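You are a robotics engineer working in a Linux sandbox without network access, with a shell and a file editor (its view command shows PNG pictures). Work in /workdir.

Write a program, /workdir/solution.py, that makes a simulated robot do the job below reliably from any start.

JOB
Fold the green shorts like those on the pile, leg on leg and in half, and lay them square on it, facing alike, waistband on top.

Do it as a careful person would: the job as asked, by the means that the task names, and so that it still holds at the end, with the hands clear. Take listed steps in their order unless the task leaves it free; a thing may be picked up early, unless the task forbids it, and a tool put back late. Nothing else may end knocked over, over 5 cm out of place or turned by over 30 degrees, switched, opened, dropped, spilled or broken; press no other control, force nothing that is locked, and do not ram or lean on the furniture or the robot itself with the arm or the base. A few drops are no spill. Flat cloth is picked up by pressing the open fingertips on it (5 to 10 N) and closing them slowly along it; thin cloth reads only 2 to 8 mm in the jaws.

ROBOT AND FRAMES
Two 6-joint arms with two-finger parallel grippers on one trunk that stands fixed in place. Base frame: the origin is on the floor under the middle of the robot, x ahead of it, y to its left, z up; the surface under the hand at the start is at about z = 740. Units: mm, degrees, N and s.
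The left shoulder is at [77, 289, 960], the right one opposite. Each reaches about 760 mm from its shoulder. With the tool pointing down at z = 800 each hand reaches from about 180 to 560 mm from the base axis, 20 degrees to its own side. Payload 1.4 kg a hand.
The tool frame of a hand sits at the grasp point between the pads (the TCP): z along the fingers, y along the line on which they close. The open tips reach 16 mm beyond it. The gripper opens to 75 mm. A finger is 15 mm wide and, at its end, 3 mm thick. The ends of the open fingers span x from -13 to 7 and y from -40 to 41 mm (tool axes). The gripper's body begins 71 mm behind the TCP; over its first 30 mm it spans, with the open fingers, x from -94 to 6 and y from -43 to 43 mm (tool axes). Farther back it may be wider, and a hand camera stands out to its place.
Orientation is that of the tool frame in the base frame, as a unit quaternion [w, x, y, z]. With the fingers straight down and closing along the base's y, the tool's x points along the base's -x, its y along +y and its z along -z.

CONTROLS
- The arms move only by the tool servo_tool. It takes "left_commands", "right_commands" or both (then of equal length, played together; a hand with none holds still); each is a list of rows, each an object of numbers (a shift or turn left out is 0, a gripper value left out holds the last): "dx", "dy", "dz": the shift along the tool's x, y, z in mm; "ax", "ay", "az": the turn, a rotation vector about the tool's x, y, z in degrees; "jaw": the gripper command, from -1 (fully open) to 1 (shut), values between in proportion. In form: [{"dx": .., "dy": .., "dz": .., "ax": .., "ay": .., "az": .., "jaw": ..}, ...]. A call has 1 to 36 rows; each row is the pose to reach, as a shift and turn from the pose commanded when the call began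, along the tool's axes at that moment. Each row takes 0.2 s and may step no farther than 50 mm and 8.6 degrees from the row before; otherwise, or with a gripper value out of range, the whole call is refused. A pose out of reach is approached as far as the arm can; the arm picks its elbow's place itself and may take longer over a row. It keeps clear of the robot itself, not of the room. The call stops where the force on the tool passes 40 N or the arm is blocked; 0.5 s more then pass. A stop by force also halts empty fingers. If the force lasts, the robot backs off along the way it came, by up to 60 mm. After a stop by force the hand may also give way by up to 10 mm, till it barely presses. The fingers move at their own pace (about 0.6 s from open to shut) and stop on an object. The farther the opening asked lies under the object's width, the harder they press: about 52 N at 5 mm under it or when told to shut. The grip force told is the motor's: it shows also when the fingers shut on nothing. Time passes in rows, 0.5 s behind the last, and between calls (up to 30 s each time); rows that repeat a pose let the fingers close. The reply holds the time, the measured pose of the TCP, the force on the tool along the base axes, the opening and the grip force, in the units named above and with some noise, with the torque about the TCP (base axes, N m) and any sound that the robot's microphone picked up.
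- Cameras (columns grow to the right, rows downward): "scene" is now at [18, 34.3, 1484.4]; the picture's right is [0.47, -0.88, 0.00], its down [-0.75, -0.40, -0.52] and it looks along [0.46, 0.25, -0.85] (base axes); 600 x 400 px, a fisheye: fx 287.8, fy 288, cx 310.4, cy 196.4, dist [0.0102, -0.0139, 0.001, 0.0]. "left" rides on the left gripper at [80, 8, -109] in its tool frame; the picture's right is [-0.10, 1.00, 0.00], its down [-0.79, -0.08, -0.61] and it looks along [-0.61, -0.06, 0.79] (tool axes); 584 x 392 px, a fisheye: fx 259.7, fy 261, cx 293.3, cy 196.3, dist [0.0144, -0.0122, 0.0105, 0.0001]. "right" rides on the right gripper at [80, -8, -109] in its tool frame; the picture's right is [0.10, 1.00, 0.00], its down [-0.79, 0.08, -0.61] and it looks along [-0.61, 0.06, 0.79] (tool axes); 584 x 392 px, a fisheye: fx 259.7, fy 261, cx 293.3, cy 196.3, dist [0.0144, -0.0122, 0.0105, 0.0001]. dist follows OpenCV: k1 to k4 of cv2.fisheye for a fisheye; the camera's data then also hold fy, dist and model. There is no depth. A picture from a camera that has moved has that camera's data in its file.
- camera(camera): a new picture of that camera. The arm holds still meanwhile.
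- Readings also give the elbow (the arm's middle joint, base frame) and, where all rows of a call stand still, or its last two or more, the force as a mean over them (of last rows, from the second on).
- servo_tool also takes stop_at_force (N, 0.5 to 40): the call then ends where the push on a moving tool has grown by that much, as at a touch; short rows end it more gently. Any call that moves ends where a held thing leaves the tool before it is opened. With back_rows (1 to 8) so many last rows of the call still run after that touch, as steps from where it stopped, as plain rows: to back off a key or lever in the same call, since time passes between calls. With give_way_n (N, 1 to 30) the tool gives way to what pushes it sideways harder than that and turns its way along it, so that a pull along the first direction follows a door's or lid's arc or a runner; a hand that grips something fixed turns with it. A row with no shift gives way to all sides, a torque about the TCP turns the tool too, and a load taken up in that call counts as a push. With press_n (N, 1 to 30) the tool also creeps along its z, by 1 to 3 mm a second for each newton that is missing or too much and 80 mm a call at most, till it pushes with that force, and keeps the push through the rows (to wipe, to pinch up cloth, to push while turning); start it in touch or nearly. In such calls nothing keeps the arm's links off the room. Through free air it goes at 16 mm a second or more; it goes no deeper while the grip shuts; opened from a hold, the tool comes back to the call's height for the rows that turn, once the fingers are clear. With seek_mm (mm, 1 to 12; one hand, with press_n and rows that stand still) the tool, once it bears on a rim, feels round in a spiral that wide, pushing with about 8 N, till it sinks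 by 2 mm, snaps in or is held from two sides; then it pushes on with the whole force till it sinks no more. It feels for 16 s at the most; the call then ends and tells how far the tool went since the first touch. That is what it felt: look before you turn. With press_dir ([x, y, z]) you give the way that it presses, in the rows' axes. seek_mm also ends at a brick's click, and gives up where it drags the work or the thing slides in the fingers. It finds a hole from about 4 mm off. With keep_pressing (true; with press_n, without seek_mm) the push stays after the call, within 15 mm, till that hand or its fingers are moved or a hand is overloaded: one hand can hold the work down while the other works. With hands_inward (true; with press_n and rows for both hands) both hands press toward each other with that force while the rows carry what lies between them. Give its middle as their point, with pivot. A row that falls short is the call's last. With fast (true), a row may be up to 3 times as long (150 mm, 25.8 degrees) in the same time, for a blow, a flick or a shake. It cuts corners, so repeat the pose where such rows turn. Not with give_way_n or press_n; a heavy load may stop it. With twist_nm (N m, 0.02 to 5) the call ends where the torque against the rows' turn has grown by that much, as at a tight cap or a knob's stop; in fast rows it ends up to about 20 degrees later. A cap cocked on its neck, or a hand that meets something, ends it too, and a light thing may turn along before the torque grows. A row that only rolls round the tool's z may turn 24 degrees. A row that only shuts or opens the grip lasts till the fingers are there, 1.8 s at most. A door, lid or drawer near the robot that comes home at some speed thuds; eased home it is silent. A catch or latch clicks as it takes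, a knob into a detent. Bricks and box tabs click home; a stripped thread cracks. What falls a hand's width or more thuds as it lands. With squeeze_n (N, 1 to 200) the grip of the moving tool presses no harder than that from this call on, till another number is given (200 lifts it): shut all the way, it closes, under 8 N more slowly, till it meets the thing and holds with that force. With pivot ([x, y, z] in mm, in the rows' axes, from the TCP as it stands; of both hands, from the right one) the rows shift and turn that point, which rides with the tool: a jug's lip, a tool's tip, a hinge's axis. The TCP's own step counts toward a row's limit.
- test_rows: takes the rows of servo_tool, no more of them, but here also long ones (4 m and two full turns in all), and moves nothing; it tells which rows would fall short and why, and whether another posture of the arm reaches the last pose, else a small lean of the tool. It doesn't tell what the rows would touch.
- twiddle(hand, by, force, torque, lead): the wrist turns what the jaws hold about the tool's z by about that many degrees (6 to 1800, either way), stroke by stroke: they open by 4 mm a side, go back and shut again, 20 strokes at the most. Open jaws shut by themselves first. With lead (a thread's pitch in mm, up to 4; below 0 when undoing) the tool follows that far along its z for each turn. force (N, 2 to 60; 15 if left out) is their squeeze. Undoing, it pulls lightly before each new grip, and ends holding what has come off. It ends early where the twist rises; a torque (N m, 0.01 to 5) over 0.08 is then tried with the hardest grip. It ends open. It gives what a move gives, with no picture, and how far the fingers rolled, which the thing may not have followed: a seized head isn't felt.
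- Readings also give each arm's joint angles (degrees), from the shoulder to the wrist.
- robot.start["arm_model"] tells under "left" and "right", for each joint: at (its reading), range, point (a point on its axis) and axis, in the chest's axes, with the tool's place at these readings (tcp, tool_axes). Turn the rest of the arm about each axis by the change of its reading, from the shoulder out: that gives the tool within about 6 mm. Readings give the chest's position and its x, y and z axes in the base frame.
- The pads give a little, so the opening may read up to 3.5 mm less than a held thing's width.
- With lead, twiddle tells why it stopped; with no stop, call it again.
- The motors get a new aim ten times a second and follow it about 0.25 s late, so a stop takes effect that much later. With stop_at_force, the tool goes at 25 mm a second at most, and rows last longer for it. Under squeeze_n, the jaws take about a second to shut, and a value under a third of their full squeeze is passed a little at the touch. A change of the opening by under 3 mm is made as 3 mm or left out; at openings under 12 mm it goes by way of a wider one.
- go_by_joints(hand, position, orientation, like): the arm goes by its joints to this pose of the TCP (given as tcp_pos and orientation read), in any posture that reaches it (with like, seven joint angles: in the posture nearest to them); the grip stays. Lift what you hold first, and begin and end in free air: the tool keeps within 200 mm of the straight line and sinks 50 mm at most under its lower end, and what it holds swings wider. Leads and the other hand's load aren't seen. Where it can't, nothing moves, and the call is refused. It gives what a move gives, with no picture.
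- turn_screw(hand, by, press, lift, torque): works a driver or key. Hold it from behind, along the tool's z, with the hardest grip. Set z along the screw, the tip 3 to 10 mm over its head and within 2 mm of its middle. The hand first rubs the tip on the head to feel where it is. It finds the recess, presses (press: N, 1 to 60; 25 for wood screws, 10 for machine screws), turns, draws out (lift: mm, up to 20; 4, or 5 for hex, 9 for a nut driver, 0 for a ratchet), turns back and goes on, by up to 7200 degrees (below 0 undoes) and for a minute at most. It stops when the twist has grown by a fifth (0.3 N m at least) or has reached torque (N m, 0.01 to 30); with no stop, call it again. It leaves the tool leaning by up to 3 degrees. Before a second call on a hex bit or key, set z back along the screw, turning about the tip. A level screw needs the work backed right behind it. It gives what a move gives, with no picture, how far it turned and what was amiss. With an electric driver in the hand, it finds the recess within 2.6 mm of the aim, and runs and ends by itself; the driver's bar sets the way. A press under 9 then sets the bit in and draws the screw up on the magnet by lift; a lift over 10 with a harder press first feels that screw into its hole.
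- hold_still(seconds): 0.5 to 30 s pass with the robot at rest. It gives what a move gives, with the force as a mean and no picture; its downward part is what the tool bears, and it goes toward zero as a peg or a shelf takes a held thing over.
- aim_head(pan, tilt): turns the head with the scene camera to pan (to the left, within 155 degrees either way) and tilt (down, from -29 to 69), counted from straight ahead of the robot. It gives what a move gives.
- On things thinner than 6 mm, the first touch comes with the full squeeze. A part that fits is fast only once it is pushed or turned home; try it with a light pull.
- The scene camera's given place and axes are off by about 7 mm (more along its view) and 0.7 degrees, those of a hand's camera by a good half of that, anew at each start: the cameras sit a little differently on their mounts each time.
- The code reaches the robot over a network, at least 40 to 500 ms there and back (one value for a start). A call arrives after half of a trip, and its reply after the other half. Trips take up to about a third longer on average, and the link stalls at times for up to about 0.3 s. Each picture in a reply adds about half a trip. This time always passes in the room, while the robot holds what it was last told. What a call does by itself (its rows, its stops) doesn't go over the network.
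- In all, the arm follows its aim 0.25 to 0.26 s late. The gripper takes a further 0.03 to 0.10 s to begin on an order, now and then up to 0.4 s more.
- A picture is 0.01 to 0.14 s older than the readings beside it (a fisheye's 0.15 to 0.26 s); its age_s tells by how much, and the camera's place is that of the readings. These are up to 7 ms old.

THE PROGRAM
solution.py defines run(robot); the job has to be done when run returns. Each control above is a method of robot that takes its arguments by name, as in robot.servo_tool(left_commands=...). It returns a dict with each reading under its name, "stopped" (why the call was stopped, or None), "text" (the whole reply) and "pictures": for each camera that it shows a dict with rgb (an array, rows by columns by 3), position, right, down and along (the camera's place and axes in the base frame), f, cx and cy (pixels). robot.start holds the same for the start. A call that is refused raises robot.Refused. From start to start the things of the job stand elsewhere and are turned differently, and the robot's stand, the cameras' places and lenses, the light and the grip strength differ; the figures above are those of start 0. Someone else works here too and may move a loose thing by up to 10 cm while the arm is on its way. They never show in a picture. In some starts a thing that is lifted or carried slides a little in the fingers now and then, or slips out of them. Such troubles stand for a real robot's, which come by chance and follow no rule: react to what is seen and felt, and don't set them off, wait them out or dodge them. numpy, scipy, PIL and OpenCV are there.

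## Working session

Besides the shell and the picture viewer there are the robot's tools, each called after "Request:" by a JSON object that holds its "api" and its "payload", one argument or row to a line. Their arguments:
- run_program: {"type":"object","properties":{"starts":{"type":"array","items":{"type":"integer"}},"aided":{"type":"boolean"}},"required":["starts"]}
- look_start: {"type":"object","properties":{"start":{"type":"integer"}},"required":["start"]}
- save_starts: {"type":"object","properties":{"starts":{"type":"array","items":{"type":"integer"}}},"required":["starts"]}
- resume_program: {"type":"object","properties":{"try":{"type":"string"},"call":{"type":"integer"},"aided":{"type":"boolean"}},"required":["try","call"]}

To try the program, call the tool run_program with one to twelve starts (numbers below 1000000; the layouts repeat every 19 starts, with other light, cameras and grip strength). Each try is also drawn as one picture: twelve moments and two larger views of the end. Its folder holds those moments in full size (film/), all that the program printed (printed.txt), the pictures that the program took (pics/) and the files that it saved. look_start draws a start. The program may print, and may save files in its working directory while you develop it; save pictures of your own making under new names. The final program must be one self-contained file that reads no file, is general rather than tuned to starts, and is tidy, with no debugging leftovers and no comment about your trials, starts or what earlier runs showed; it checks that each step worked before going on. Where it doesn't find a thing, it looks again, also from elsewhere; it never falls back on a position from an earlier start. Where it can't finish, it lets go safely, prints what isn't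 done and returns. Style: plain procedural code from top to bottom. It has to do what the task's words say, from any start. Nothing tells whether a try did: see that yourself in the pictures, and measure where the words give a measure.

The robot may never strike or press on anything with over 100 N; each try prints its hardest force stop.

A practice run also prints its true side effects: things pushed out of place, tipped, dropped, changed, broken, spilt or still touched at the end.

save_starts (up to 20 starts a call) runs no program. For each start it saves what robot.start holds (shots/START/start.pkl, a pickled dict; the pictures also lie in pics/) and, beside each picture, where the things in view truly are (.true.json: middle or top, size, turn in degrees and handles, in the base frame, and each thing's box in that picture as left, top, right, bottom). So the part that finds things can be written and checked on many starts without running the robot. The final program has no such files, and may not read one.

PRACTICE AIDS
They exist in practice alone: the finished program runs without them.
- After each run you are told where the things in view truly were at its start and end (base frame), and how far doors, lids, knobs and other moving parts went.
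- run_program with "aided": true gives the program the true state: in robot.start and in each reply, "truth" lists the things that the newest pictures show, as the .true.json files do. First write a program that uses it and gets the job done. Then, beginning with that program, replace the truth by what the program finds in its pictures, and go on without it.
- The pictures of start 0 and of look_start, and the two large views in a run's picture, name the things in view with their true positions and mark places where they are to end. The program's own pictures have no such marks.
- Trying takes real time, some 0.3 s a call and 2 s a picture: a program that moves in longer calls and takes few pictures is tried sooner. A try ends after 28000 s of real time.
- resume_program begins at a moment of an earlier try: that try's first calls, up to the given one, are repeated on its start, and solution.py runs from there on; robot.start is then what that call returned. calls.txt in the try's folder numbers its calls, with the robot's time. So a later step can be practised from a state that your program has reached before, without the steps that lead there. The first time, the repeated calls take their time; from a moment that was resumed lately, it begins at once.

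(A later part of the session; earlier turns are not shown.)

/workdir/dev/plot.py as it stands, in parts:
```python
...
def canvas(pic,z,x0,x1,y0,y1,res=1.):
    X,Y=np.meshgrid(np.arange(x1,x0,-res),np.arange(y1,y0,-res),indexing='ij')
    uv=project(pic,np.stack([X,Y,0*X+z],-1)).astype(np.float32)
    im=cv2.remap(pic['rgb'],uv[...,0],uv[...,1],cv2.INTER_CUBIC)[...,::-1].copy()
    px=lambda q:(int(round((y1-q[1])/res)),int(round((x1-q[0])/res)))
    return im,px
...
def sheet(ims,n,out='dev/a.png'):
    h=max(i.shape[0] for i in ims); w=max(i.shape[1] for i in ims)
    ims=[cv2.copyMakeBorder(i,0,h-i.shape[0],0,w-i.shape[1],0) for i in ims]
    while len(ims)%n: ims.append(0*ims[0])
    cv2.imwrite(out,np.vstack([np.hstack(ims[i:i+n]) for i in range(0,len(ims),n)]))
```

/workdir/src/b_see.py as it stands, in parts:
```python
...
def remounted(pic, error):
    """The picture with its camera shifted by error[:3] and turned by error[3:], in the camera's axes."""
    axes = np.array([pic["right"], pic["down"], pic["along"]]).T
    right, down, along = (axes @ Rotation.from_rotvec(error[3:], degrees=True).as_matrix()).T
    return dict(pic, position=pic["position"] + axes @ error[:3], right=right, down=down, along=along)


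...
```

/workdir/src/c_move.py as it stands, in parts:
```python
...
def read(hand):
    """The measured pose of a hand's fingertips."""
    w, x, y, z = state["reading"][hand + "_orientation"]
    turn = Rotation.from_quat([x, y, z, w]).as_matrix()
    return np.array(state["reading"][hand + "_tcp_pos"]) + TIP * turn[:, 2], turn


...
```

```bash
cd /workdir && cat src/c_move.py src/d_steps.py
```

```text
# ---------------------------------------------------------------- arms

def tool(yaw, lean=0., side=0.):
    """Fingers down and closing across the heading yaw, tipped toward it by lean and to its left by side."""
    angles = np.stack(np.broadcast_arrays(yaw, -np.asarray(lean), side), -1)
    return Rotation.from_euler("ZYX", angles, degrees=True).as_matrix() @ DOWN


def arm(hand, tips, turns):
    """For each pose of the fingertips: joint angles (nan out of reach), points on the joints' axes, and the axes."""
    x, z = turns[..., 0], turns[..., 2]
    wrist = tips - (166.3 + TIP) * z - 44 * x
    azimuth = np.arctan2(*(wrist - FOOT[hand]).T[1::-1])
    out = np.stack([np.cos(azimuth), np.sin(azimuth), 0 * azimuth], 1)
    hinge = np.cross(UP, out)
    pitch = np.arctan2((z * out).sum(1), -z[:, 2])
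    link = np.sin(pitch)[:, None] * out - np.cos(pitch)[:, None] * UP
    shoulder, knuckle = FOOT[hand] + 20 * out, wrist - 74 * link
    far, high = ((knuckle - shoulder) * out).sum(1), (knuckle - shoulder)[:, 2]
    span, upper, fore = np.hypot(far, high), 264., 252.24
    with np.errstate(invalid="ignore"):
        q2 = np.pi / 2 - np.arctan2(high, far) - np.arccos((upper ** 2 + span ** 2 - fore ** 2) / (2 * upper * span))
        q3 = np.radians(193.76) - np.arccos((upper ** 2 + fore ** 2 - span ** 2) / (2 * upper * fore))
    elbow = shoulder + upper * (np.sin(q2)[:, None] * out + np.cos(q2)[:, None] * UP)
    swivel = np.cross(hinge, link)
    angles = [azimuth * (-1 if hand == "left" else 1), q2, q3, np.pi - pitch - q2 - q3,
              np.pi / 2 + np.arcsin(np.clip((z * hinge).sum(1), -1, 1)),
              -np.arctan2((x * np.cross(z, swivel)).sum(1), (x * swivel).sum(1))]
    return (np.degrees(np.stack(angles, 1)), np.stack([FOOT[hand] + 0 * out, shoulder, elbow, knuckle, wrist, wrist], 1),
            np.stack([UP + 0 * out, hinge, hinge, hinge, swivel, z], 1))


def reach(hand, tip, yaw, lean=0., side=0., free=(25, 60, 30)):
    """The pose (fingertips, orientation) in reach and clear of the plate and table that is nearest to the one asked."""
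    grid = np.stack(np.meshgrid(*[np.linspace(-f, f, 2 * int(f / 2.5) + 1) for f in free]), -1).reshape(-1, 3)
    turns = tool(*(grid + [yaw, lean, side]).T)
    tip = np.asarray(tip, float)
    angles = arm(hand, tip, turns)[0]
    fault = np.nan_to_num(np.maximum(JOINT_RANGE[:, 0] - angles, angles - JOINT_RANGE[:, 1]), nan=300).clip(0).sum(1)
    for part, room in (((80, 0, -125), 50), ((-44, 0, -116), 70), ((-44, 0, -186), 60)):
        x, y, z = (tip + turns @ np.array(part, float)).T
        outside = np.stack([x - PLATE["front"] + 4, abs(y) - PLATE["side"] - 14, abs(z - PLATE["top"] + 38) - 33], 1)
        fault += (room - np.linalg.norm(outside.clip(0), axis=1)).clip(0) + (TABLE + 38 - z).clip(0)
    return tip, turns[np.argmin(10 * fault + ((grid / np.maximum(free, 1)) ** 2).sum(1))]


def raised(pose, height):
    return pose[0] + height * UP, pose[1]


def pushing(hand, pose, force):
    """The command with which the soft arm pushes down with this force when it rests at the pose."""
    tip, turn = pose
    _, (points,), (axes,) = arm(hand, tip, turn[None])
    give = np.nan_to_num((axes * np.cross(tip - points, -force * UP)).sum(1)) / JOINT_STIFFNESS
    return tip + give @ np.nan_to_num(np.cross(axes, tip - points)), Rotation.from_rotvec(give @ axes).as_matrix() @ turn


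def read(hand):
    """The measured pose of a hand's fingertips."""
    w, x, y, z = state["reading"][hand + "_orientation"]
    turn = Rotation.from_quat([x, y, z, w]).as_matrix()
    return np.array(state["reading"][hand + "_tcp_pos"]) + TIP * turn[:, 2], turn


def holds(hand):
    return 1.5 < state["reading"][hand + "_width"] < 25


def move(ways, step=30., jaw=None, **options):
    """Takes the hands together through their lists of poses. Returns whether they got through."""
    ways = {hand: [state["aim"][hand], *way] for hand, way in ways.items()}
    poses = {hand: [] for hand in ways}
    for legs in zip(*[zip(way, way[1:]) for way in ways.values()]):
        turns = [Rotation.from_matrix(a[1].T @ b[1]).as_rotvec() for a, b in legs]
        count = int(max(1, *[np.ceil(np.linalg.norm(b[0] - a[0]) / step) for a, b in legs],
                        *[np.ceil(np.degrees(np.linalg.norm(turn)) / 7) for turn in turns]))
        for hand, (a, b), turn in zip(ways, legs, turns):
            poses[hand] += [(a[0] + f * (b[0] - a[0]), a[1] @ Rotation.from_rotvec(f * turn).as_matrix())
                            for f in np.arange(1, count + 1) / count]
    while any(poses.values()):
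        commands = {}
        for hand in ways:
            tip0, turn0 = state["aim"][hand]
            rows = commands[hand + "_commands"] = []
            for tip, turn in poses[hand][:36]:
                shift = turn0.T @ (tip - TIP * turn[:, 2] - tip0 + TIP * turn0[:, 2])
                twist = Rotation.from_matrix(turn0.T @ turn).as_rotvec(degrees=True)
                rows.append(dict(zip(("dx", "dy", "dz", "ax", "ay", "az"), map(float, [*shift, *twist]))))
                if jaw is not None:
                    rows[-1]["jaw"] = float(1 - 2 * jaw / 75)
        reply = state["reading"] = state["robot"].servo_tool(**commands, **options)
        if reply["stopped"] or "out of reach" in reply["text"]:
            state["aim"].update({hand: read(hand) for hand in ways})
            return False
        for hand in ways:
            state["aim"][hand], poses[hand] = poses[hand][:36][-1], poses[hand][36:]
    return True


def set_jaws(hands, opening):
    move({hand: [state["aim"][hand]] for hand in hands}, jaw=opening, squeeze_n=45)


def go(hand, pose):
    """Takes an empty hand through free air to a pose."""
    tip, turn = pose
    x, y, z, w = Rotation.from_matrix(turn).as_quat().tolist()
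    state["reading"] = state["robot"].go_by_joints(hand=hand, position=(tip - TIP * turn[:, 2]).tolist(), orientation=[w, x, y, z],
                                                   like=list(state["reading"][hand + "_joint angles"]))
    state["aim"][hand] = pose
    if state["reading"]["stopped"]:
        state["aim"][hand] = read(hand)
        raise Failed(f"the {hand} arm was stopped on its way: {state['reading']['stopped']}")


def park(*hands):
    """Swings the hands out of the head camera's view."""
    for hand in hands:
        s = 1 if hand == "left" else -1
        go(hand, (np.array([90., s * 590, 1000.]), tool(s * 75.)))


def look(camera):
    return remounted(state["robot"].camera(camera=camera)["pictures"][camera], state["mount"][camera])


def press(poses, opening, force=9):
    """Presses open fingertips on the cloth and rolls each hand till both tips bear. Returns the levelled poses."""
    poses = dict(poses)
    stride, last = dict.fromkeys(poses, 3.), dict.fromkeys(poses, 0.)
    for _ in range(5):
        move({hand: [pushing(hand, pose, force)] for hand, pose in poses.items()}, step=15, jaw=opening)
        level = True
        for hand, (tip, turn) in poses.items():
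            moment = read(hand)[1][:, 0] @ state["reading"][hand + "_moment"]
            share = np.clip(moment / (max(state["reading"][hand + "_force"][2], 4) * opening / 2000), -1, 1)
            if abs(share) > 0.5 and stride[hand] > 1:
                stride[hand] /= 2 if share * last[hand] < 0 else 1
                poses[hand] = tip, turn @ Rotation.from_euler("x", share * stride[hand], degrees=True).as_matrix()
                level, last[hand] = False, share
        if level:
            break
    return poses


def pinch(poses, opening, miss_of, within, force=9):
    """Pinches up the cloth at the poses; miss_of(hand) tells by how much pressed fingertips miss their spot."""
    poses = dict(poses)
    for attempt in range(4):
        move({hand: [(tip + [0, 0, 30] + 12 * unit(heading_of(tip - FOOT[hand]) + 90), turn), (tip + 25 * UP, turn)]
              for hand, (tip, turn) in poses.items()}, step=45, jaw=opening)
        poses = press(poses, opening, force)
        misses = {hand: miss_of(hand) for hand in poses}
        if attempt == 3 or max(map(np.linalg.norm, misses.values())) < within:
            break
        move({hand: [pose, raised(pose, 35)] for hand, pose in poses.items()}, step=45)
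        poses = {hand: (tip + misses[hand], turn) for hand, (tip, turn) in poses.items()}
    set_jaws(poses, 0)
    move({hand: [pose] for hand, pose in poses.items()})
    return all(map(holds, poses))


def let_go(sweeps):
    """Opens the hands, which lie on a fold, and draws each out of it along its sweep and up."""
    set_jaws(sweeps, 36)
    aims = {hand: state["aim"][hand] for hand in sweeps}
    move({hand: [(tip + sweeps[hand], turn), (tip + sweeps[hand] + 90 * UP, turn)] for hand, (tip, turn) in aims.items()})

# ---------------------------------------------------------------- the job

def find(measure, name):
    """Measures something in the head camera's picture; where that fails, looks again with the head turned."""
    found = measure(look("scene"))
    if found is None:
        for pan, tilt in ((-20, 60), (20, 60), (0, 66)):
            state["reading"] = state["robot"].aim_head(pan=pan, tilt=tilt)
            found = measure(look("scene"))
            if found is not None:
                break
        state["reading"] = state["robot"].aim_head(pan=0, tilt=58)
    if found is None:
        raise Failed(f"{name} could not be made out")
    return found


def pile_in(pic):
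    rgb = pic["rgb"].astype(np.float32)
    points = on_plane(pic, rim(pile_mask(pic), rgb[..., 2] - rgb[..., 0], 0.25), TABLE + PIECE + 2)
    if len(points) < 100:
        return None
    frame, length, width = box_of(points, 0, 45)
    return {"frame": frame, "length": length, "width": width} if 200 < length < 350 and 230 < width < 400 else None


def leg_on_leg_in(pic):
    points = on_plane(pic, green_rim(pic), TABLE + 13)
    if len(points) < 100:
        return None
    frame = waist_corner(points[points[:, 0] > points[:, 0].max() - 300], 8, 25)
    along, across = own(frame, points)
    return {"frame": frame, "outline": points, "length": -np.percentile(along, 5), "width": -np.percentile(across[along < -380], 1)}


def get_ready():
    state["reading"] = state["robot"].aim_head(pan=0, tilt=58)
    park(*HANDS)
    state["mount"]["scene"] = head_error(look("scene"))


def shift_needed(shorts):
    """The shift that brings the hem clear of the plate and the waist within the left arm's reach."""
    return np.array([262 - shorts["hem"][0], np.clip(shorts["waist"][1], 45, 110) - shorts["waist"][1], 0])


def close_legs():
    """Slides the shorts within reach by their legs, and the legs together so that one hand can take both."""
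    for _ in range(3):
        shorts = find(open_shorts, "the open shorts")
        if np.linalg.norm(shift_needed(shorts)) < 20 and shorts["gap"] < 24:
            return shorts
        heading = shorts["frame"][1]
        sides = {"left": 1, "right": -1}
        tips = {hand: place(shorts["frame"], 70 - shorts["length"], s * (shorts["gap"] / 2 + 135), TABLE + 2) for hand, s in sides.items()}
        turns = {}
        for hand, tip in tips.items():
            turns[hand] = reach(hand, tip + shift_needed(shorts), 0, free=(40, 45, 0))[1]
            go(hand, (tip + 90 * UP, turns[hand]))
            if not state["mount"][hand].any() and state["reading"][hand + "_width"] > 74:
                error = hand_error(look(hand), read(hand))
                state["mount"][hand] = np.zeros(6) if error is None else error
        set_jaws(HANDS, 0)
        now = open_shorts(look("scene"))
        if now is not None and np.linalg.norm(now["hem"] - shorts["hem"]) < 25:
            move({hand: [(tips[hand] + 25 * UP, turns[hand]), pushing(hand, (tips[hand], turns[hand]), 5)] for hand in HANDS}, step=25)
            for _ in range(7):
                shift, excess = shift_needed(now), now["gap"] - 13
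                if np.linalg.norm(shift) < 10 and excess < 5:
                    break
                for hand, s in sides.items():
                    tips[hand] = tips[hand] + shift - s * 0.45 * max(excess, 0) * unit(heading + 90)
                move({hand: [pushing(hand, (tips[hand], turns[hand]), 5)] for hand in HANDS}, step=25)
                now = open_shorts(look("scene"))
                if now is None:
                    break
            rests = {hand: (read(hand)[0], turns[hand]) for hand in HANDS}
            move({hand: [rest, raised(rest, 90)] for hand, rest in rests.items()})
        set_jaws(HANDS, 75)
        park(*HANDS)
    raise Failed("the legs could not be laid side by side")


def check_grips(hands, what):
    if not all(map(holds, hands)):
        raise Failed(f"the shorts slipped from the fingers {what}")


def fold_leg_on_leg(shorts):
    """Lifts the shorts by their centre line, at the hem and the waist, and lays them down to the left."""
    heading = shorts["frame"][1]

    def gap_miss(hand):
        pic, tip = look(hand), read(hand)[0]
        return leg_gap(on_plane(pic, green_rim(pic), tip[2]), (tip, heading), -10)[0] * unit(heading + 90)

    def seam_miss(hand):
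        return (seam_offset(look(hand), (read(hand)[0], heading)) or 0.) * unit(heading + 90)

    hem = reach("right", shorts["hem"] + 2 * UP, heading, free=(12, 50, 0))
    go("right", raised(hem, 80))
    if not pinch({"right": hem}, 72, gap_miss, 3):
        raise Failed("the hem could not be pinched up")
    hem = read("right")[0] * [1, 1, 0]
    move({"right": [reach("right", hem + (TABLE + 45) * UP, heading, -5, 38)]}, step=45)

    waist = reach("left", shorts["waist"] + 2 * UP, heading, free=(12, 50, 0))
    go("left", reach("left", (500, 300, 860), heading, 20))
    move({"left": [raised(waist, 60)]}, step=45)
    if not pinch({"left": waist}, 50, seam_miss, 3):
        raise Failed("the waist could not be pinched up")
    waist = read("left")[0] * [1, 1, 0]
    span = np.linalg.norm(waist - hem) - 10

    def carry(stations, step):
        """Each station: the waist's grip, the centre line's heading, the hem's height, and how both hands tip sideways."""
        ways = {"left": [], "right": []}
        for tip, line, height, left_side, right_side in stations:
            ways["left"].append(reach("left", tip, min(line, 12), 30, left_side))
            ways["right"].append(reach("right", place((np.array(tip), line), -span, 0, height), min(line, 12), -8, right_side))
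        move(ways, step)

    line, top = heading_of(waist - hem), np.array([622., 22., 0.])
    carry([(waist + 800 * UP - 6 * unit(line), line, 830, 0, 38),
           (0.7 * waist + 0.3 * top + 900 * UP, 0.7 * line + 4, 930, 0, 35),
           (top + 990 * UP, 13, 1035, 0, 25)], 35)
    check_grips(HANDS, "as they were lifted")
    carry([((620, 27, 960), 14, 1025, -30, 15), ((620, 55, 920), 14, 1005, -35, 15), ((620, 148, 895), 15, 975, -35, 15),
           ((620, 222, 835), 11.5, 865, -35, 15), ((618, 305, 765), 10, 765, -30, 15)], 25)
    set_jaws(HANDS, 36)
    waist, hem = (state["aim"][hand][0] + 33 * unit(100) for hand in HANDS)
    move({"left": [reach("left", waist, 9, 30, -25), reach("left", waist + 85 * UP, 9, 30, -10)],
          "right": [reach("right", hem, 9, -8, 15), reach("right", hem + 85 * UP + 10 * unit(-80), 9, -8, 20)]}, step=25)
    park(*HANDS)


def spread_legs(width):
    """Holds the seat and swings the legs back out till the garment is this wide."""
    for attempt in range(3):
        folded = find(leg_on_leg_in, "the shorts, folded leg on leg")
        frame, lack = folded["frame"], width - folded["width"]
        if abs(lack) < 10 or attempt == 2:
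            return folded
        hold = reach("left", place(frame, -225, -60, TABLE + 3), frame[1] - 90, 8, free=(12, 50, 0))
        tip, turn = reach("right", place(frame, 72 - folded["length"], 70 - folded["width"], TABLE + 3), 20, 0, 8, free=(40, 45, 20))
        go("left", raised(hold, 80))
        go("right", (tip + 80 * UP, turn))
        move({"left": [raised(hold, 35)]}, jaw=70)
        move({"right": [(tip + 35 * UP, turn)]}, jaw=0)
        move({"left": [pushing("left", hold, 9)], "right": [pushing("right", (tip, turn), 5)]}, step=20)
        way, far = np.sign(lack) * unit(frame[1] - 75), 10 + abs(lack) / 1.6
        start, aim = read("right")[0], tip + 12 * way
        for _ in range(4):
            left_to_go = far - (read("right")[0] - start) @ way
            if left_to_go < 3:
                break
            aim = aim + left_to_go * way
            move({"right": [pushing("right", (aim, turn), 5)]}, step=15)
        rest = read("right")[0], turn
        move({"right": [rest, raised(rest, 90)]})
        move({"left": [hold, raised(hold, 90)]})
        park("right", "left")


def fold_in_half(folded, length):
    """Lifts the shorts along the fold line and lays them down toward the robot, waistband on top.

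    The right hand keeps its hold on the fold.
    """
    frame, heading = folded["frame"], folded["frame"][1]
    along, across = own(frame, folded["outline"])
    edges = across[abs(along + length) < 25]
    spots = {"left": place(frame, -length, np.percentile(edges, 80) - 28, TABLE + 5),
             "right": place(frame, -length, np.percentile(edges, 20) + 34, TABLE + 3)}
    poses, errors = {}, {}
    for hand, lean in (("left", 18), ("right", -18)):
        pose = reach(hand, spots[hand], heading - 90, lean, free=(12, 50, 0))
        go(hand, raised(pose, 110))
        move({hand: [raised(pose, 80)]}, jaw=70)
        error = tip_error(look(hand), read(hand)[0], folded["outline"])
        errors[hand] = np.zeros(3) if error is None else error[:3]
        poses[hand] = pose[0] - errors[hand] * [1, 1, 0], pose[1]

    def miss(hand):
        look(hand)
        off = spots[hand] - read(hand)[0] - errors[hand]
        return off @ unit(heading) * unit(heading) + 0.6 * off @ unit(heading + 90) * unit(heading + 90)

    if not pinch(poses, 70, miss, 4.5):
        raise Failed("the fold could not be pinched up")
    left, right = (read(hand)[0] * [1, 1, 0] for hand in HANDS)
    span = np.linalg.norm(left - right)

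    def carry(stations, step):
        """Each station: the left grip, the garment's heading, the hands' tip sideways, their leans and their slack."""
        ways = {"left": [], "right": []}
        for tip, line, side, left_lean, right_lean, pull in stations:
            ways["left"].append(reach("left", tip, line - 90, left_lean, side))
            ways["right"].append(reach("right", np.array(tip) + (span + pull) * unit(line - 90), line - 90, right_lean, side))
        move(ways, step)

    line = heading_of(left - right) - 90
    carry([(left + 830 * UP, line, 0, 18, -15, 5), (left + [0, -8, 930], line + 1, 0, 16, -8, 10),
           (left + [30, -28, 1040], line + 4, 15, 14, 0, 15), ((570, 150, 1045), 18, 35, 12, 6, 18)], 35)
    check_grips(HANDS, "as they were lifted")
    carry([((560, 147, 1015), 18, 35, 12, 6, 18), ((495, 126, 945), 18, 35, 12, 6, 18), ((375, 87, 888), 18, 30, 12, 6, 18),
           ((315, 67, 830), 18, 20, 18, -3, 18), ((250, 47, 768), 18, 10, 18, -3, 18)], 25)
    let_go({"left": 22 * unit(198) + 8 * unit(108)})
    park("left")
    check_grips(["right"], "as they were laid down")


def bundle_in(pic, guess, z):
    """The folded shorts' frame at the corner between their crease and their fold, and their length."""
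    points = on_plane(pic, green_rim(pic), z)
    if len(points) < 80:
        return None
    frame = waist_corner(points, guess, 25)
    along, across = own(frame, points)
    fold = along[(across < -25) & (across > -130) & (along < -150)]
    if len(fold) < 8:
        return None
    return (place(frame, np.median(fold), 0, 0), frame[1]), -np.median(fold)


def tow_path(tip, heading, steering, distance):
    """Where the grip and the heading go when the bundle trails a grip that is pulled off its diagonal by these angles."""
    path, stride = [], distance / len(steering) / 3
    for angle in steering:
        for _ in range(3):
            tip = tip + stride * unit(heading + TOW_DIAGONAL + angle)
            heading = heading + np.degrees(stride * np.sin(np.radians(angle)) / TOW_ARM)
        path.append((tip, heading))
    return path


def tow_plan(tip, heading, goal, goal_heading):
    """The path that brings the grip to its goal with the bundle turned right, steering least at the end."""
    count = int(np.clip(np.linalg.norm(goal - tip) / 30, 1, 14))
    farthest = max(560, np.linalg.norm((goal - FOOT["right"])[:2]))

    def misfit(v):
        path = tow_path(tip, heading, v[:-1], v[-1])
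        beyond = [max(0, np.linalg.norm((p - FOOT["right"])[:2]) - farthest) for p, _ in path]
        middle = place(path[-1], 130, 100) - place((goal, goal_heading), 130, 100)
        return [*middle[:2], 2.5 * (path[-1][1] - goal_heading), *v[:-1] * np.linspace(0.03, 0.1, count), *np.diff(v[:-1]) * 0.04, *beyond]

    v = least_squares(misfit, [*np.zeros(count), np.linalg.norm(goal - tip) + 1], x_scale=[10] * count + [50],
                      bounds=([-55] * count + [0], [58] * count + [2000])).x
    return tow_path(tip, heading, v[:-1], v[-1]), v[-1]


def lay_on_pile(pile, width):
    """Draws the folded shorts by their corner onto the pile, steering by the head camera."""
    heading, left_to_go, length, lag = 18., 1000., None, np.zeros(3)
    for _ in range(14):
        z = TABLE + 8 + 2 * PIECE * np.clip(1.1 - left_to_go / 200, 0, 1)
        frame, seen_length = find(lambda pic: bundle_in(pic, heading, z), "the folded shorts")
        length = length or seen_length
        tip = read("right")[0] * [1, 1, 0]
        corner = place(pile["frame"], -length / 2, width / 2, 0), pile["frame"][1]
        path, distance = tow_plan(tip, frame[1], place(corner, *own(frame, tip), 0), corner[1])
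        if distance < 7:
            break
        count = int(np.ceil(len(path) / 4))
        way = []
        for i, (point, heading) in enumerate(path[:count]):
            left_to_go = distance * (1 - (i + 1) / len(path))
            height = TABLE + 2 * PIECE + 25 + 35 * np.clip(left_to_go / 120, 0, 1)
            way.append(reach("right", point + height * UP + lag, heading - 90, 0, 25))
        move({"right": way})
        check_grips(["right"], "on their way to the pile")
        lag = np.clip(state["aim"]["right"][0] - read("right")[0], -20, 20)
    move({"right": [reach("right", state["aim"]["right"][0], heading - 90, 0, 12)]})
    let_go({"right": 22 * unit(heading + 180)})
    park("right")


def run(robot):
    state.update(robot=robot, reading=robot.start, aim={}, mount={camera: np.zeros(6) for camera in (*HANDS, "scene")})
    try:
        get_ready()
        fold_leg_on_leg(close_legs())
        folded = spread_legs(308)
        pile = find(pile_in, "the pile")
        fold_in_half(folded, pile["length"] + 4)
        lay_on_pile(pile, 310)
        look("scene")
    except (Failed, robot.Refused) as trouble:
        print("Not done:", trouble)
```

```bash
cd /workdir && cat dev/build.py dev/tail.py dev/plot.py; ls dev runs
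```

```text
# build.py [final | RUN CALL EXP] : builds solution.py
import sys,glob,pickle,re
src=''.join(open(f).read() for f in sorted(glob.glob('src/*.py')))
if sys.argv[1:2]!=['final']:
    stages=[n for n in ('get_ready','close_legs','fold_leg_on_leg','spread_legs','fold_in_half','lay_on_pile','check_result','nudge') if f'def {n}(' in src]
    traced=[n for n in ('head_error','hand_error','open_shorts','leg_gap','seam_offset','leg_on_leg_in','pile_in','tip_error','bundle_in','tow_plan','pile_shift','misfit_on') if f'def {n}(' in src]
    src+=f'\nSTAGES={stages}\nTRACED={traced}\nRESUME=None\n'
    if len(sys.argv)==2:
        src+=open(f'dev/{sys.argv[1]}.py').read()
    if len(sys.argv)>3:
        m=pickle.load(open(f'runs/{sys.argv[1]}/marks.pkl','rb'))[int(sys.argv[2])]
        print('resume before',m[0])
        src+=f'RESUME=({sys.argv[2]},{m[1]!r})\n'+open(f'dev/{sys.argv[3]}.py').read()
    src+=open('dev/tail.py').read()
open('solution.py','w').write(src)
compile(src,'solution.py','exec')

# ---- development logging
import pickle as _pk, time as _tm
np.set_printoptions(suppress=True, precision=1, linewidth=200)
_LOG = []
_MARKS = {}
_CALLS = [0]

class _Spy:
    def __init__(self, robot):
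        self._r = robot; self.start = robot.start; self.Refused = robot.Refused; self.truth = {}
    def __getattr__(self, name):
        def call(**k):
            t = _tm.time()
            try:
                r = getattr(self._r, name)(**k)
            except self._r.Refused as e:
                print("   REFUSED", name, e); raise
            _CALLS[0] += 1
            if name == "camera":
                cam = k["camera"]
                _LOG.append(dict(n=_CALLS[0], stage=state.get("stage"), cam=cam, pic=r["pictures"][cam], truth=r.get("truth"), mount=state["mount"][cam].copy(),
                                 reading={a: b for a, b in state["reading"].items() if a not in ("pictures", "text", "truth", "arm_model")}))
                msg = ""
                for x in r.get("truth") or []:
                    d = {a: np.array(b).round().astype(int).tolist() for a, b in x.items() if a in ("own_corners", "neck", "top_z", "centre", "yaw")}
                    if self.truth.get(x["name"]) != d: msg += f"\n        TRUTH {x['name']} {d}"
                    self.truth[x["name"]] = d
                print(f"{_CALLS[0]:4d} look#{len(_LOG)-1} {cam}{msg}")
                with open("log.pkl", "ab") as f: _pk.dump(_LOG[-1], f)
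            elif name != "aim_head":
                hs = [h for h in HANDS if h + "_commands" in k or k.get("hand") == h]
                old, state["reading"] = state["reading"], r
                out = []
                for h in hs:
                    p, R = read(h)
                    e = Rotation.from_matrix(R @ DOWN).as_euler("ZYX", degrees=True) * [1, -1, 1]
                    out.append(f"{h[0].upper()} {p.round().astype(int)} {e.round().astype(int)} F={np.round(r[h+'_force']).astype(int)} M={R[:,0] @ r[h+'_moment']:.2f} w={r[h+'_width']} g={r[h+'_grip_force']:.0f}")
                state["reading"] = old
                odd = [l for l in r["text"].split("\n") if l and not l.startswith(("left_", "right_", "clock", "chest", "head"))]
                print(f"{_CALLS[0]:4d} {name[:5]} t={r['clock']} [{_tm.time()-t:.0f}s]", " | ".join(out), r["stopped"] or "", ("TEXT " + " ".join(odd)[:300]) if odd else "")
            return r
        return call

def _short(v):
    if isinstance(v, dict): return {k: _short(x) for k, x in v.items() if k not in ("outline", "rgb")}
    if isinstance(v, (tuple, list)): return [_short(x) for x in v]
    if isinstance(v, np.ndarray) and v.size > 9: return "."
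    if isinstance(v, (np.ndarray, float, np.floating)): return np.round(v, 1).tolist()
    return v

def _trace(name, stage=False):
    f = globals()[name]
    def g(*a, **k):
        if stage:
            state["stage"] = name
            _MARKS[_CALLS[0]] = (name, _pk.dumps(([x for x in a if not callable(x)], {k: v for k, v in state.items() if k not in ("robot", "reading")})))
            _pk.dump(_MARKS, open("marks.pkl", "wb"))
            print("=====", name, "after call", _CALLS[0])
        r = f(*a, **k)
        if name == "tow_plan": print("      plan from", _short(a), "dist", round(r[1]), "end", _short(r[0][-1]))
        elif not stage: print("     ", name, _short(r))
        return r
    globals()[name] = g

for _n in STAGES: _trace(_n, True)
for _n in TRACED: _trace(_n)
_run = run

def run(robot):
    spy = _Spy(robot)
    if RESUME is None:
        return _run(spy)
    _CALLS[0] = RESUME[0]
    args, saved = _pk.loads(RESUME[1])
    state.update(saved, robot=spy, reading=robot.start)
    if "left_tcp_pos" not in robot.start:
        state["reading"] = spy.hold_still(seconds=0.5)
    try:
        resumed(*args)
    except (Failed, robot.Refused) as trouble:
        print("Not done:", trouble)
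import cv2,numpy as np
def canvas(pic,z,x0,x1,y0,y1,res=1.):
    X,Y=np.meshgrid(np.arange(x1,x0,-res),np.arange(y1,y0,-res),indexing='ij')
    uv=project(pic,np.stack([X,Y,0*X+z],-1)).astype(np.float32)
    im=cv2.remap(pic['rgb'],uv[...,0],uv[...,1],cv2.INTER_CUBIC)[...,::-1].copy()
    px=lambda q:(int(round((y1-q[1])/res)),int(round((x1-q[0])/res)))
    return im,px
def rect(im,px,frame,a0,a1,c0,c1,col):
    cv2.polylines(im,[np.array([px(place(frame,a,c)) for a,c in((a0,c0),(a0,c1),(a1,c1),(a1,c0))])],True,col,1,cv2.LINE_AA)
def sheet(ims,n,out='dev/a.png'):
    h=max(i.shape[0] for i in ims); w=max(i.shape[1] for i in ims)
    ims=[cv2.copyMakeBorder(i,0,h-i.shape[0],0,w-i.shape[1],0) for i in ims]
    while len(ims)%n: ims.append(0*ims[0])
    cv2.imwrite(out,np.vstack([np.hstack(ims[i:i+n]) for i in range(0,len(ims),n)]))
dev:
a.png
b.png
build.py
c.png
cal.pkl
cal.py
col.py
e1.py
e10.py
e11.py
e12.py
e13.py
e14.py
e15.py
e16.py
e17.py
e18.py
e19.py
e2.py
e20.py
e21.py
e22.py
e23.py
e24.py
e3.py
e4.py
e5.py
e6.py
e7.py
e8.py
e9.py
hv.py
kin.py
lib0.py
lib1.py
m_right.png
m_scene.png
mk.py
montage.py
p1.py
p2.py
p3.py
p4.py
plot.py
show.py
t.py
tail.py
top.py
tw.py
v1.py
v2.py

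runs:
002_start1
003_start0
004_start0
005_start0
006_start17
007_start0
008_start1
008_start10
008_start11
008_start12
008_start13
008_start14
008_start2
008_start3
008_start5
008_start7
008_start8
008_start9
009_start0
010_start0
011_start0
012_start0
013_start0
014_start0
015_start0
016_start0
017_start0
018_start0
019_start0
020_start0
021_start0
022_start0
023_start0
024_start0
025_start0
026_start0
027_start0
028_start0
029_start0
030_start0
031_start0
032_start0
033_start0
034_start0
034_start1
034_start13
034_start8
```

```bash
cd /workdir && cat runs/034_start0/printed.txt | cut -c1-330 | head -60; ls runs/034_start0; cat dev/p3.py | head -40
```

```text
===== get_ready after call 0
   2 go_by t=3.8 [3s] L [ 91 593 996] [75  0  0] F=[0 1 0] M=-0.01 w=74.9 g=0  
   3 go_by t=5.9 [3s] R [  91 -591  993] [-75  -1   0] F=[ 0 -1 -1] M=0.03 w=74.9 g=0  
   4 look#0 scene
        TRUTH green shorts {'centre': [463, 15, 743], 'top_z': 758, 'own_corners': [[242, 344, 746], [209, -289, 746], [694, -196, 747], [714, 197, 751]], 'neck': [705, 2, 742]}
        TRUTH folded beige shorts {'centre': [399, -588, 764], 'yaw': -78}
        TRUTH folded blue shorts {'centre': [394, -583, 748], 'yaw': -81}
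      head_error [4.6, 7.0, 10.0, -1.0, 0.5, 0.2]
===== close_legs after call 4
   5 look#1 scene
      leg_gap [-6.1, 58.1]
      open_shorts {'frame': [[708.4, 3.4, 746.0], -3.8], 'length': 485.2, 'width': 631.7, 'gap': 58.1, 'hem': [275.8, 26.2, 740.0], 'waist': [653.6, 7.1, 740.0]}
   6 go_by t=8.9 [3s] L [307 194 835] [0 0 0] F=[0 0 1] M=0.03 w=74.9 g=0  
   7 look#2 left
      hand_error [-0.7, 0.1, 3.0, -0.0, -0.0, 0.1]
   8 go_by t=11.6 [3s] R [ 286 -133  835] [ 0 -4  0] F=[1 0 0] M=0.02 w=74.9 g=0  
   9 look#3 right
      hand_error [2.1, -0.0, -2.4, -0.0, 0.0, 0.1]
  10 servo t=14.7 [3s] L [306 194 834] [0 0 0] F=[1 0 0] M=0.01 w=0.0 g=40 | R [ 284 -134  834] [ 0 -5  0] F=[-1  1  1] M=0.06 w=0.0 g=41  TEXT left joints allow a turn about the tool's z of: [150.0, -100.0] right joints allow a turn about the tool's z of: [90.0, -160.0]
  11 look#4 scene
      leg_gap [-21.5, 1.4]
      open_shorts {'frame': [[707.8, 39.6, 746.0], -4.9], 'length': 484.6, 'width': 631.2, 'gap': 1.4, 'hem': [274.9, 55.1, 740.0], 'waist': [653.0, 44.3, 740.0]}
  12 servo t=16.6 [2s] L [306 194 834] [0 0 0] F=[1 1 0] M=0.01 w=74.9 g=0 | R [ 284 -133  834] [ 0 -5  0] F=[0 0 0] M=0.01 w=74.9 g=0  TEXT left joints allow a turn about the tool's z of: [150.0, -100.0] right joints allow a turn about the tool's z of: [90.0, -160.0]
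  13 go_by t=18.8 [3s] L [ 90 591 992] [75 -1  0] F=[ 0 -1 -1] M=-0.03 w=74.9 g=0  
  14 go_by t=21.0 [4s] R [  93 -591  994] [-75  -1   0] F=[ 1 -2  0] M=-0.04 w=74.9 g=0  
  15 look#5 scene
      leg_gap [-7.9, 58.1]
      open_shorts {'frame': [[706.8, 2.0, 746.0], -4.3], 'length': 484.3, 'width': 631.6, 'gap': 58.1, 'hem': [275.1, 26.3, 740.0], 'waist': [651.9, 6.1, 740.0]}
  16 go_by t=23.6 [3s] L [309 196 836] [0 0 0] F=[ 2 -1  0] M=0.05 w=74.9 g=0  
  17 go_by t=25.9 [3s] R [ 285 -131  836] [ 0 -7  0] F=[ 0 -1  1] M=0.05 w=74.9 g=0  
  18 servo t=28.5 [3s] L [307 196 834] [0 0 0] F=[1 0 0] M=0.01 w=0.0 g=40 | R [ 284 -132  835] [ 0 -7  0] F=[0 0 1] M=0.01 w=0.0 g=40  TEXT left joints allow a turn about the tool's z of: [140.0, -100.0] right joints allow a turn about the tool's z of: [90.0, -160.0]
  19 look#6 scene
      leg_gap [-25.8, 1.4]
      open_shorts {'frame': [[707.8, 43.1, 746.0], -5.0], 'length': 484.6, 'width': 631.4, 'gap': 1.4, 'hem': [274.6, 55.2, 740.0], 'waist': [653.0, 47.9, 740.0]}
  20 servo t=30.4 [2s] L [307 196 834] [0 0 0] F=[0 0 0] M=0.00 w=74.9 g=0 | R [ 283 -132  835] [ 0 -7  0] F=[ 0 -1  0] M=0.02 w=74.9 g=0  TEXT left joints allow a turn about the tool's z of: [140.0, -100.0] right joints allow a turn about the tool's z of: [90.0, -160.0]
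  21 go_by t=32.5 [3s] L [ 90 591 992] [75 -1  0] F=[ 0 -1 -1] M=-0.01 w=74.9 g=0  
  22 go_by t=34.8 [3s] R [  93 -591  992] [-75  -1   1] F=[ 0  0 -1] M=0.01 w=74.9 g=0  
  23 look#7 scene
      leg_gap [-7.8, 58.1]
      open_shorts {'frame': [[706.8, 2.0, 746.0], -4.3], 'length': 484.3, 'width': 630.9, 'gap': 58.1, 'hem': [275.1, 26.3, 740.0], 'waist': [652.0, 6.1, 740.0]}
  24 go_by t=37.4 [3s] L [308 196 835] [ 0  0 -1] F=[-2 -1  0] M=-0.04 w=74.9 g=0  
  25 go_by t=39.7 [3s] R [ 285 -131  836] [ 0 -7  0] F=[ 0 -1  2] M=0.03 w=74.9 g=0  
  26 servo t=42.5 [3s] L [307 196 834] [0 0 0] F=[0 0 0] M=0.01 w=0.0 g=40 | R [ 283 -132  834] [ 0 -7  0] F=[0 0 0] M=0.03 w=0.0 g=40  TEXT left joints allow a turn about the tool's z of: [140.0, -100.0] right joints allow a turn about the tool's z of: [90.0, -160.0]
  27 look#8 scene
      leg_gap [-25.1, 1.4]
      open_shorts {'frame': [[707.4, 42.6, 746.0], -5.0], 'length': 484.2, 'width': 631.4, 'gap': 1.4, 'hem': [274.6, 55.1, 740.0], 'waist': [652.6, 47.4, 740.0]}
  28 servo t=44.3 [2s] L [307 196 834] [0 0 0] F=[0 0 2] M=0.02 w=74.9 g=0 | R [ 283 -132  834] [ 0 -7  0] F=[ 1 -1  1] M=0.01 w=74.9 g=0  TEXT left joints allow a turn about the tool's z of: [140.0, -100.0] right joints allow a turn about the tool's z of: [90.0, -160.0]
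  29 go_by t=46.5 [3s] L [ 90 591 993] [75 -1  0] F=[ 0  0 -2] M=-0.04 w=74.9 g=0  
  30 go_by t=48.8 [3s] R [  93 -591  993] [-75  -1   1] F=[ 0  1 -2] M=-0.03 w=74.9 g=0  
Not done: the legs could not be laid side by side
calls.txt
film
film.png
log.pkl
marks.pkl
pics
printed.txt
solution.py
import pickle,glob,time
exec(''.join(open(f).read() for f in sorted(glob.glob('src/*.py'))))
np.set_printoptions(suppress=True,precision=1,linewidth=200)
def get(run,k):
    r=pickle.load(open(f'runs/{run}_start0/log.pkl','rb'))[k]; state['reading']=r.get('reading'); return list(r['pictures'].values())[0],r
st=pickle.load(open('runs/008_start1/log.pkl','rb'))
for s in (1,2,3,5,7,8,9,10,11,12,13,14):
    L=pickle.load(open(f'runs/008_start{s}/log.pkl','rb')); pic=L['p0_58_scene']['pictures']['scene']; pic=remounted(pic,head_error(pic))
    T={t['name']:t for x in L.values() for t in x['truth']}; C=np.array(T['green shorts']['own_corners']); o=open_shorts(pic); p=pile_in(pic); t=T.get('folded beige shorts')
    print(s,(o['frame'][0]-(C[2]+C[3])/2)[:2],round(o['frame'][1]-heading_of(C[2]+C[3]-C[0]-C[1]),1),round(o['length']),round(o['width']),round(o['gap']),round(own(o['frame'],o['hem'])[1],1),'| pile',round(p['length']),round(p['width']),
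      t and (np.array(own((np.array(t['centre']),p['frame'][1]),p['frame'][0])),round(p['frame'][1]-((t['yaw']+180)%180-90),1)))
for h in HANDS:
    for s in range(19):
        st=pickle.load(open(f'shots/{s}/start.pkl','rb')); state['reading']=st
        e=hand_error(st['pictures'][h],read(h))
        if s==0: state.setdefault('m',{})[h]=e
        print(e if e is None else e[:3],end=' ')
    print()
M=state['m']
pic,_=get('013','closed_scene'); he=head_error(pic); print(he); print(open_shorts(remounted(pic,he)))
for run,k in (('014','hover_right'),('015','hem0_right'),('013','hem0_right')):
    pic,_=get(run,k); pic=remounted(pic,M['right']); tip=read('right')[0]; print(k,tip,leg_gap(on_plane(pic,green_rim(pic),min(tip[2],748)),(tip,-2),-10))
for run in ('016','020','028'):
    pic,_=get(run,'w0_left'); tip=read('left')[0]; tip[2]=min(tip[2],751); print(run,seam_offset(remounted(pic,M['left']),(tip,-2)))
for run in ('024','029'):
    pic,r=get(run,'d_scene'); f=leg_on_leg_in(remounted(pic,he)); print(run,f['frame'],f['length'],f['width'])
for run,k in (('029','a_left'),('030','x0_left'),('030','x0_right')):
    h=k.split('_')[1]; pic,_=get(run,k); t=time.time(); print(k,read(h)[0],tip_error(remounted(pic,M[h]),read(h)[0],f['outline']),round(time.time()-t,2))
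for k,g,z in (('s',18,748),('t0',45,748),('t1',60,748),('t2',40,748),('t3',10,767),('t4',10,778)):
    pic,r=get('033',k+'_scene'); b=bundle_in(remounted(pic,he),g,z); t=[t for t in r['truth'] if t['name'][0]=='g'][0]
    print(k,b,'grip',b and np.array(own(b[0],read('right')[0])),'neck',b and np.array(own(b[0],np.array(t['neck']))),'true th',round(heading_of(np.array(t['own_corners'][2])-t['neck'])+90,1))
```

```bash
cd /workdir && cat > dev/ld.py <<'EOF'
import glob,pickle,sys
exec(''.join(open(f).read() for f in sorted(glob.glob('src/*.py'))))
exec(open('dev/plot.py').read())
np.set_printoptions(suppress=True, precision=1, linewidth=200)
def load(run):
    out=[]
    with open(f'runs/{run}/log.pkl','rb') as f:
        while True:
            try: out.append(pickle.load(f))
            except EOFError: return out
def pic_of(r): return remounted(r['pic'],r['mount'])
EOF
cat > dev/t.py <<'EOF'
exec(open('dev/ld.py').read())
ims=[]
for s in (0,1,8,13):
    L=load(f'034_start{s}')
    print([(i,r['cam']) for i,r in enumerate(L)])
    sc=[r for r in L if r['cam']=='scene']
    for r in sc[1:3]:
        im,px=canvas(pic_of(r),746,150,800,-350,500,1.8)
        ims.append(im)
sheet(ims,4)
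EOF
python3 dev/t.py
```

```text
[(0, 'scene'), (1, 'scene'), (2, 'left'), (3, 'right'), (4, 'scene'), (5, 'scene'), (6, 'scene'), (7, 'scene'), (8, 'scene')]
[(0, 'scene'), (1, 'scene'), (2, 'left'), (3, 'right'), (4, 'scene'), (5, 'scene'), (6, 'scene'), (7, 'scene'), (8, 'scene')]
[(0, 'scene'), (1, 'scene'), (2, 'left'), (3, 'right'), (4, 'scene'), (5, 'scene'), (6, 'scene'), (7, 'scene'), (8, 'scene')]
[(0, 'scene'), (1, 'scene'), (2, 'left'), (3, 'right'), (4, 'scene'), (5, 'scene'), (6, 'scene'), (7, 'scene'), (8, 'scene')]
```

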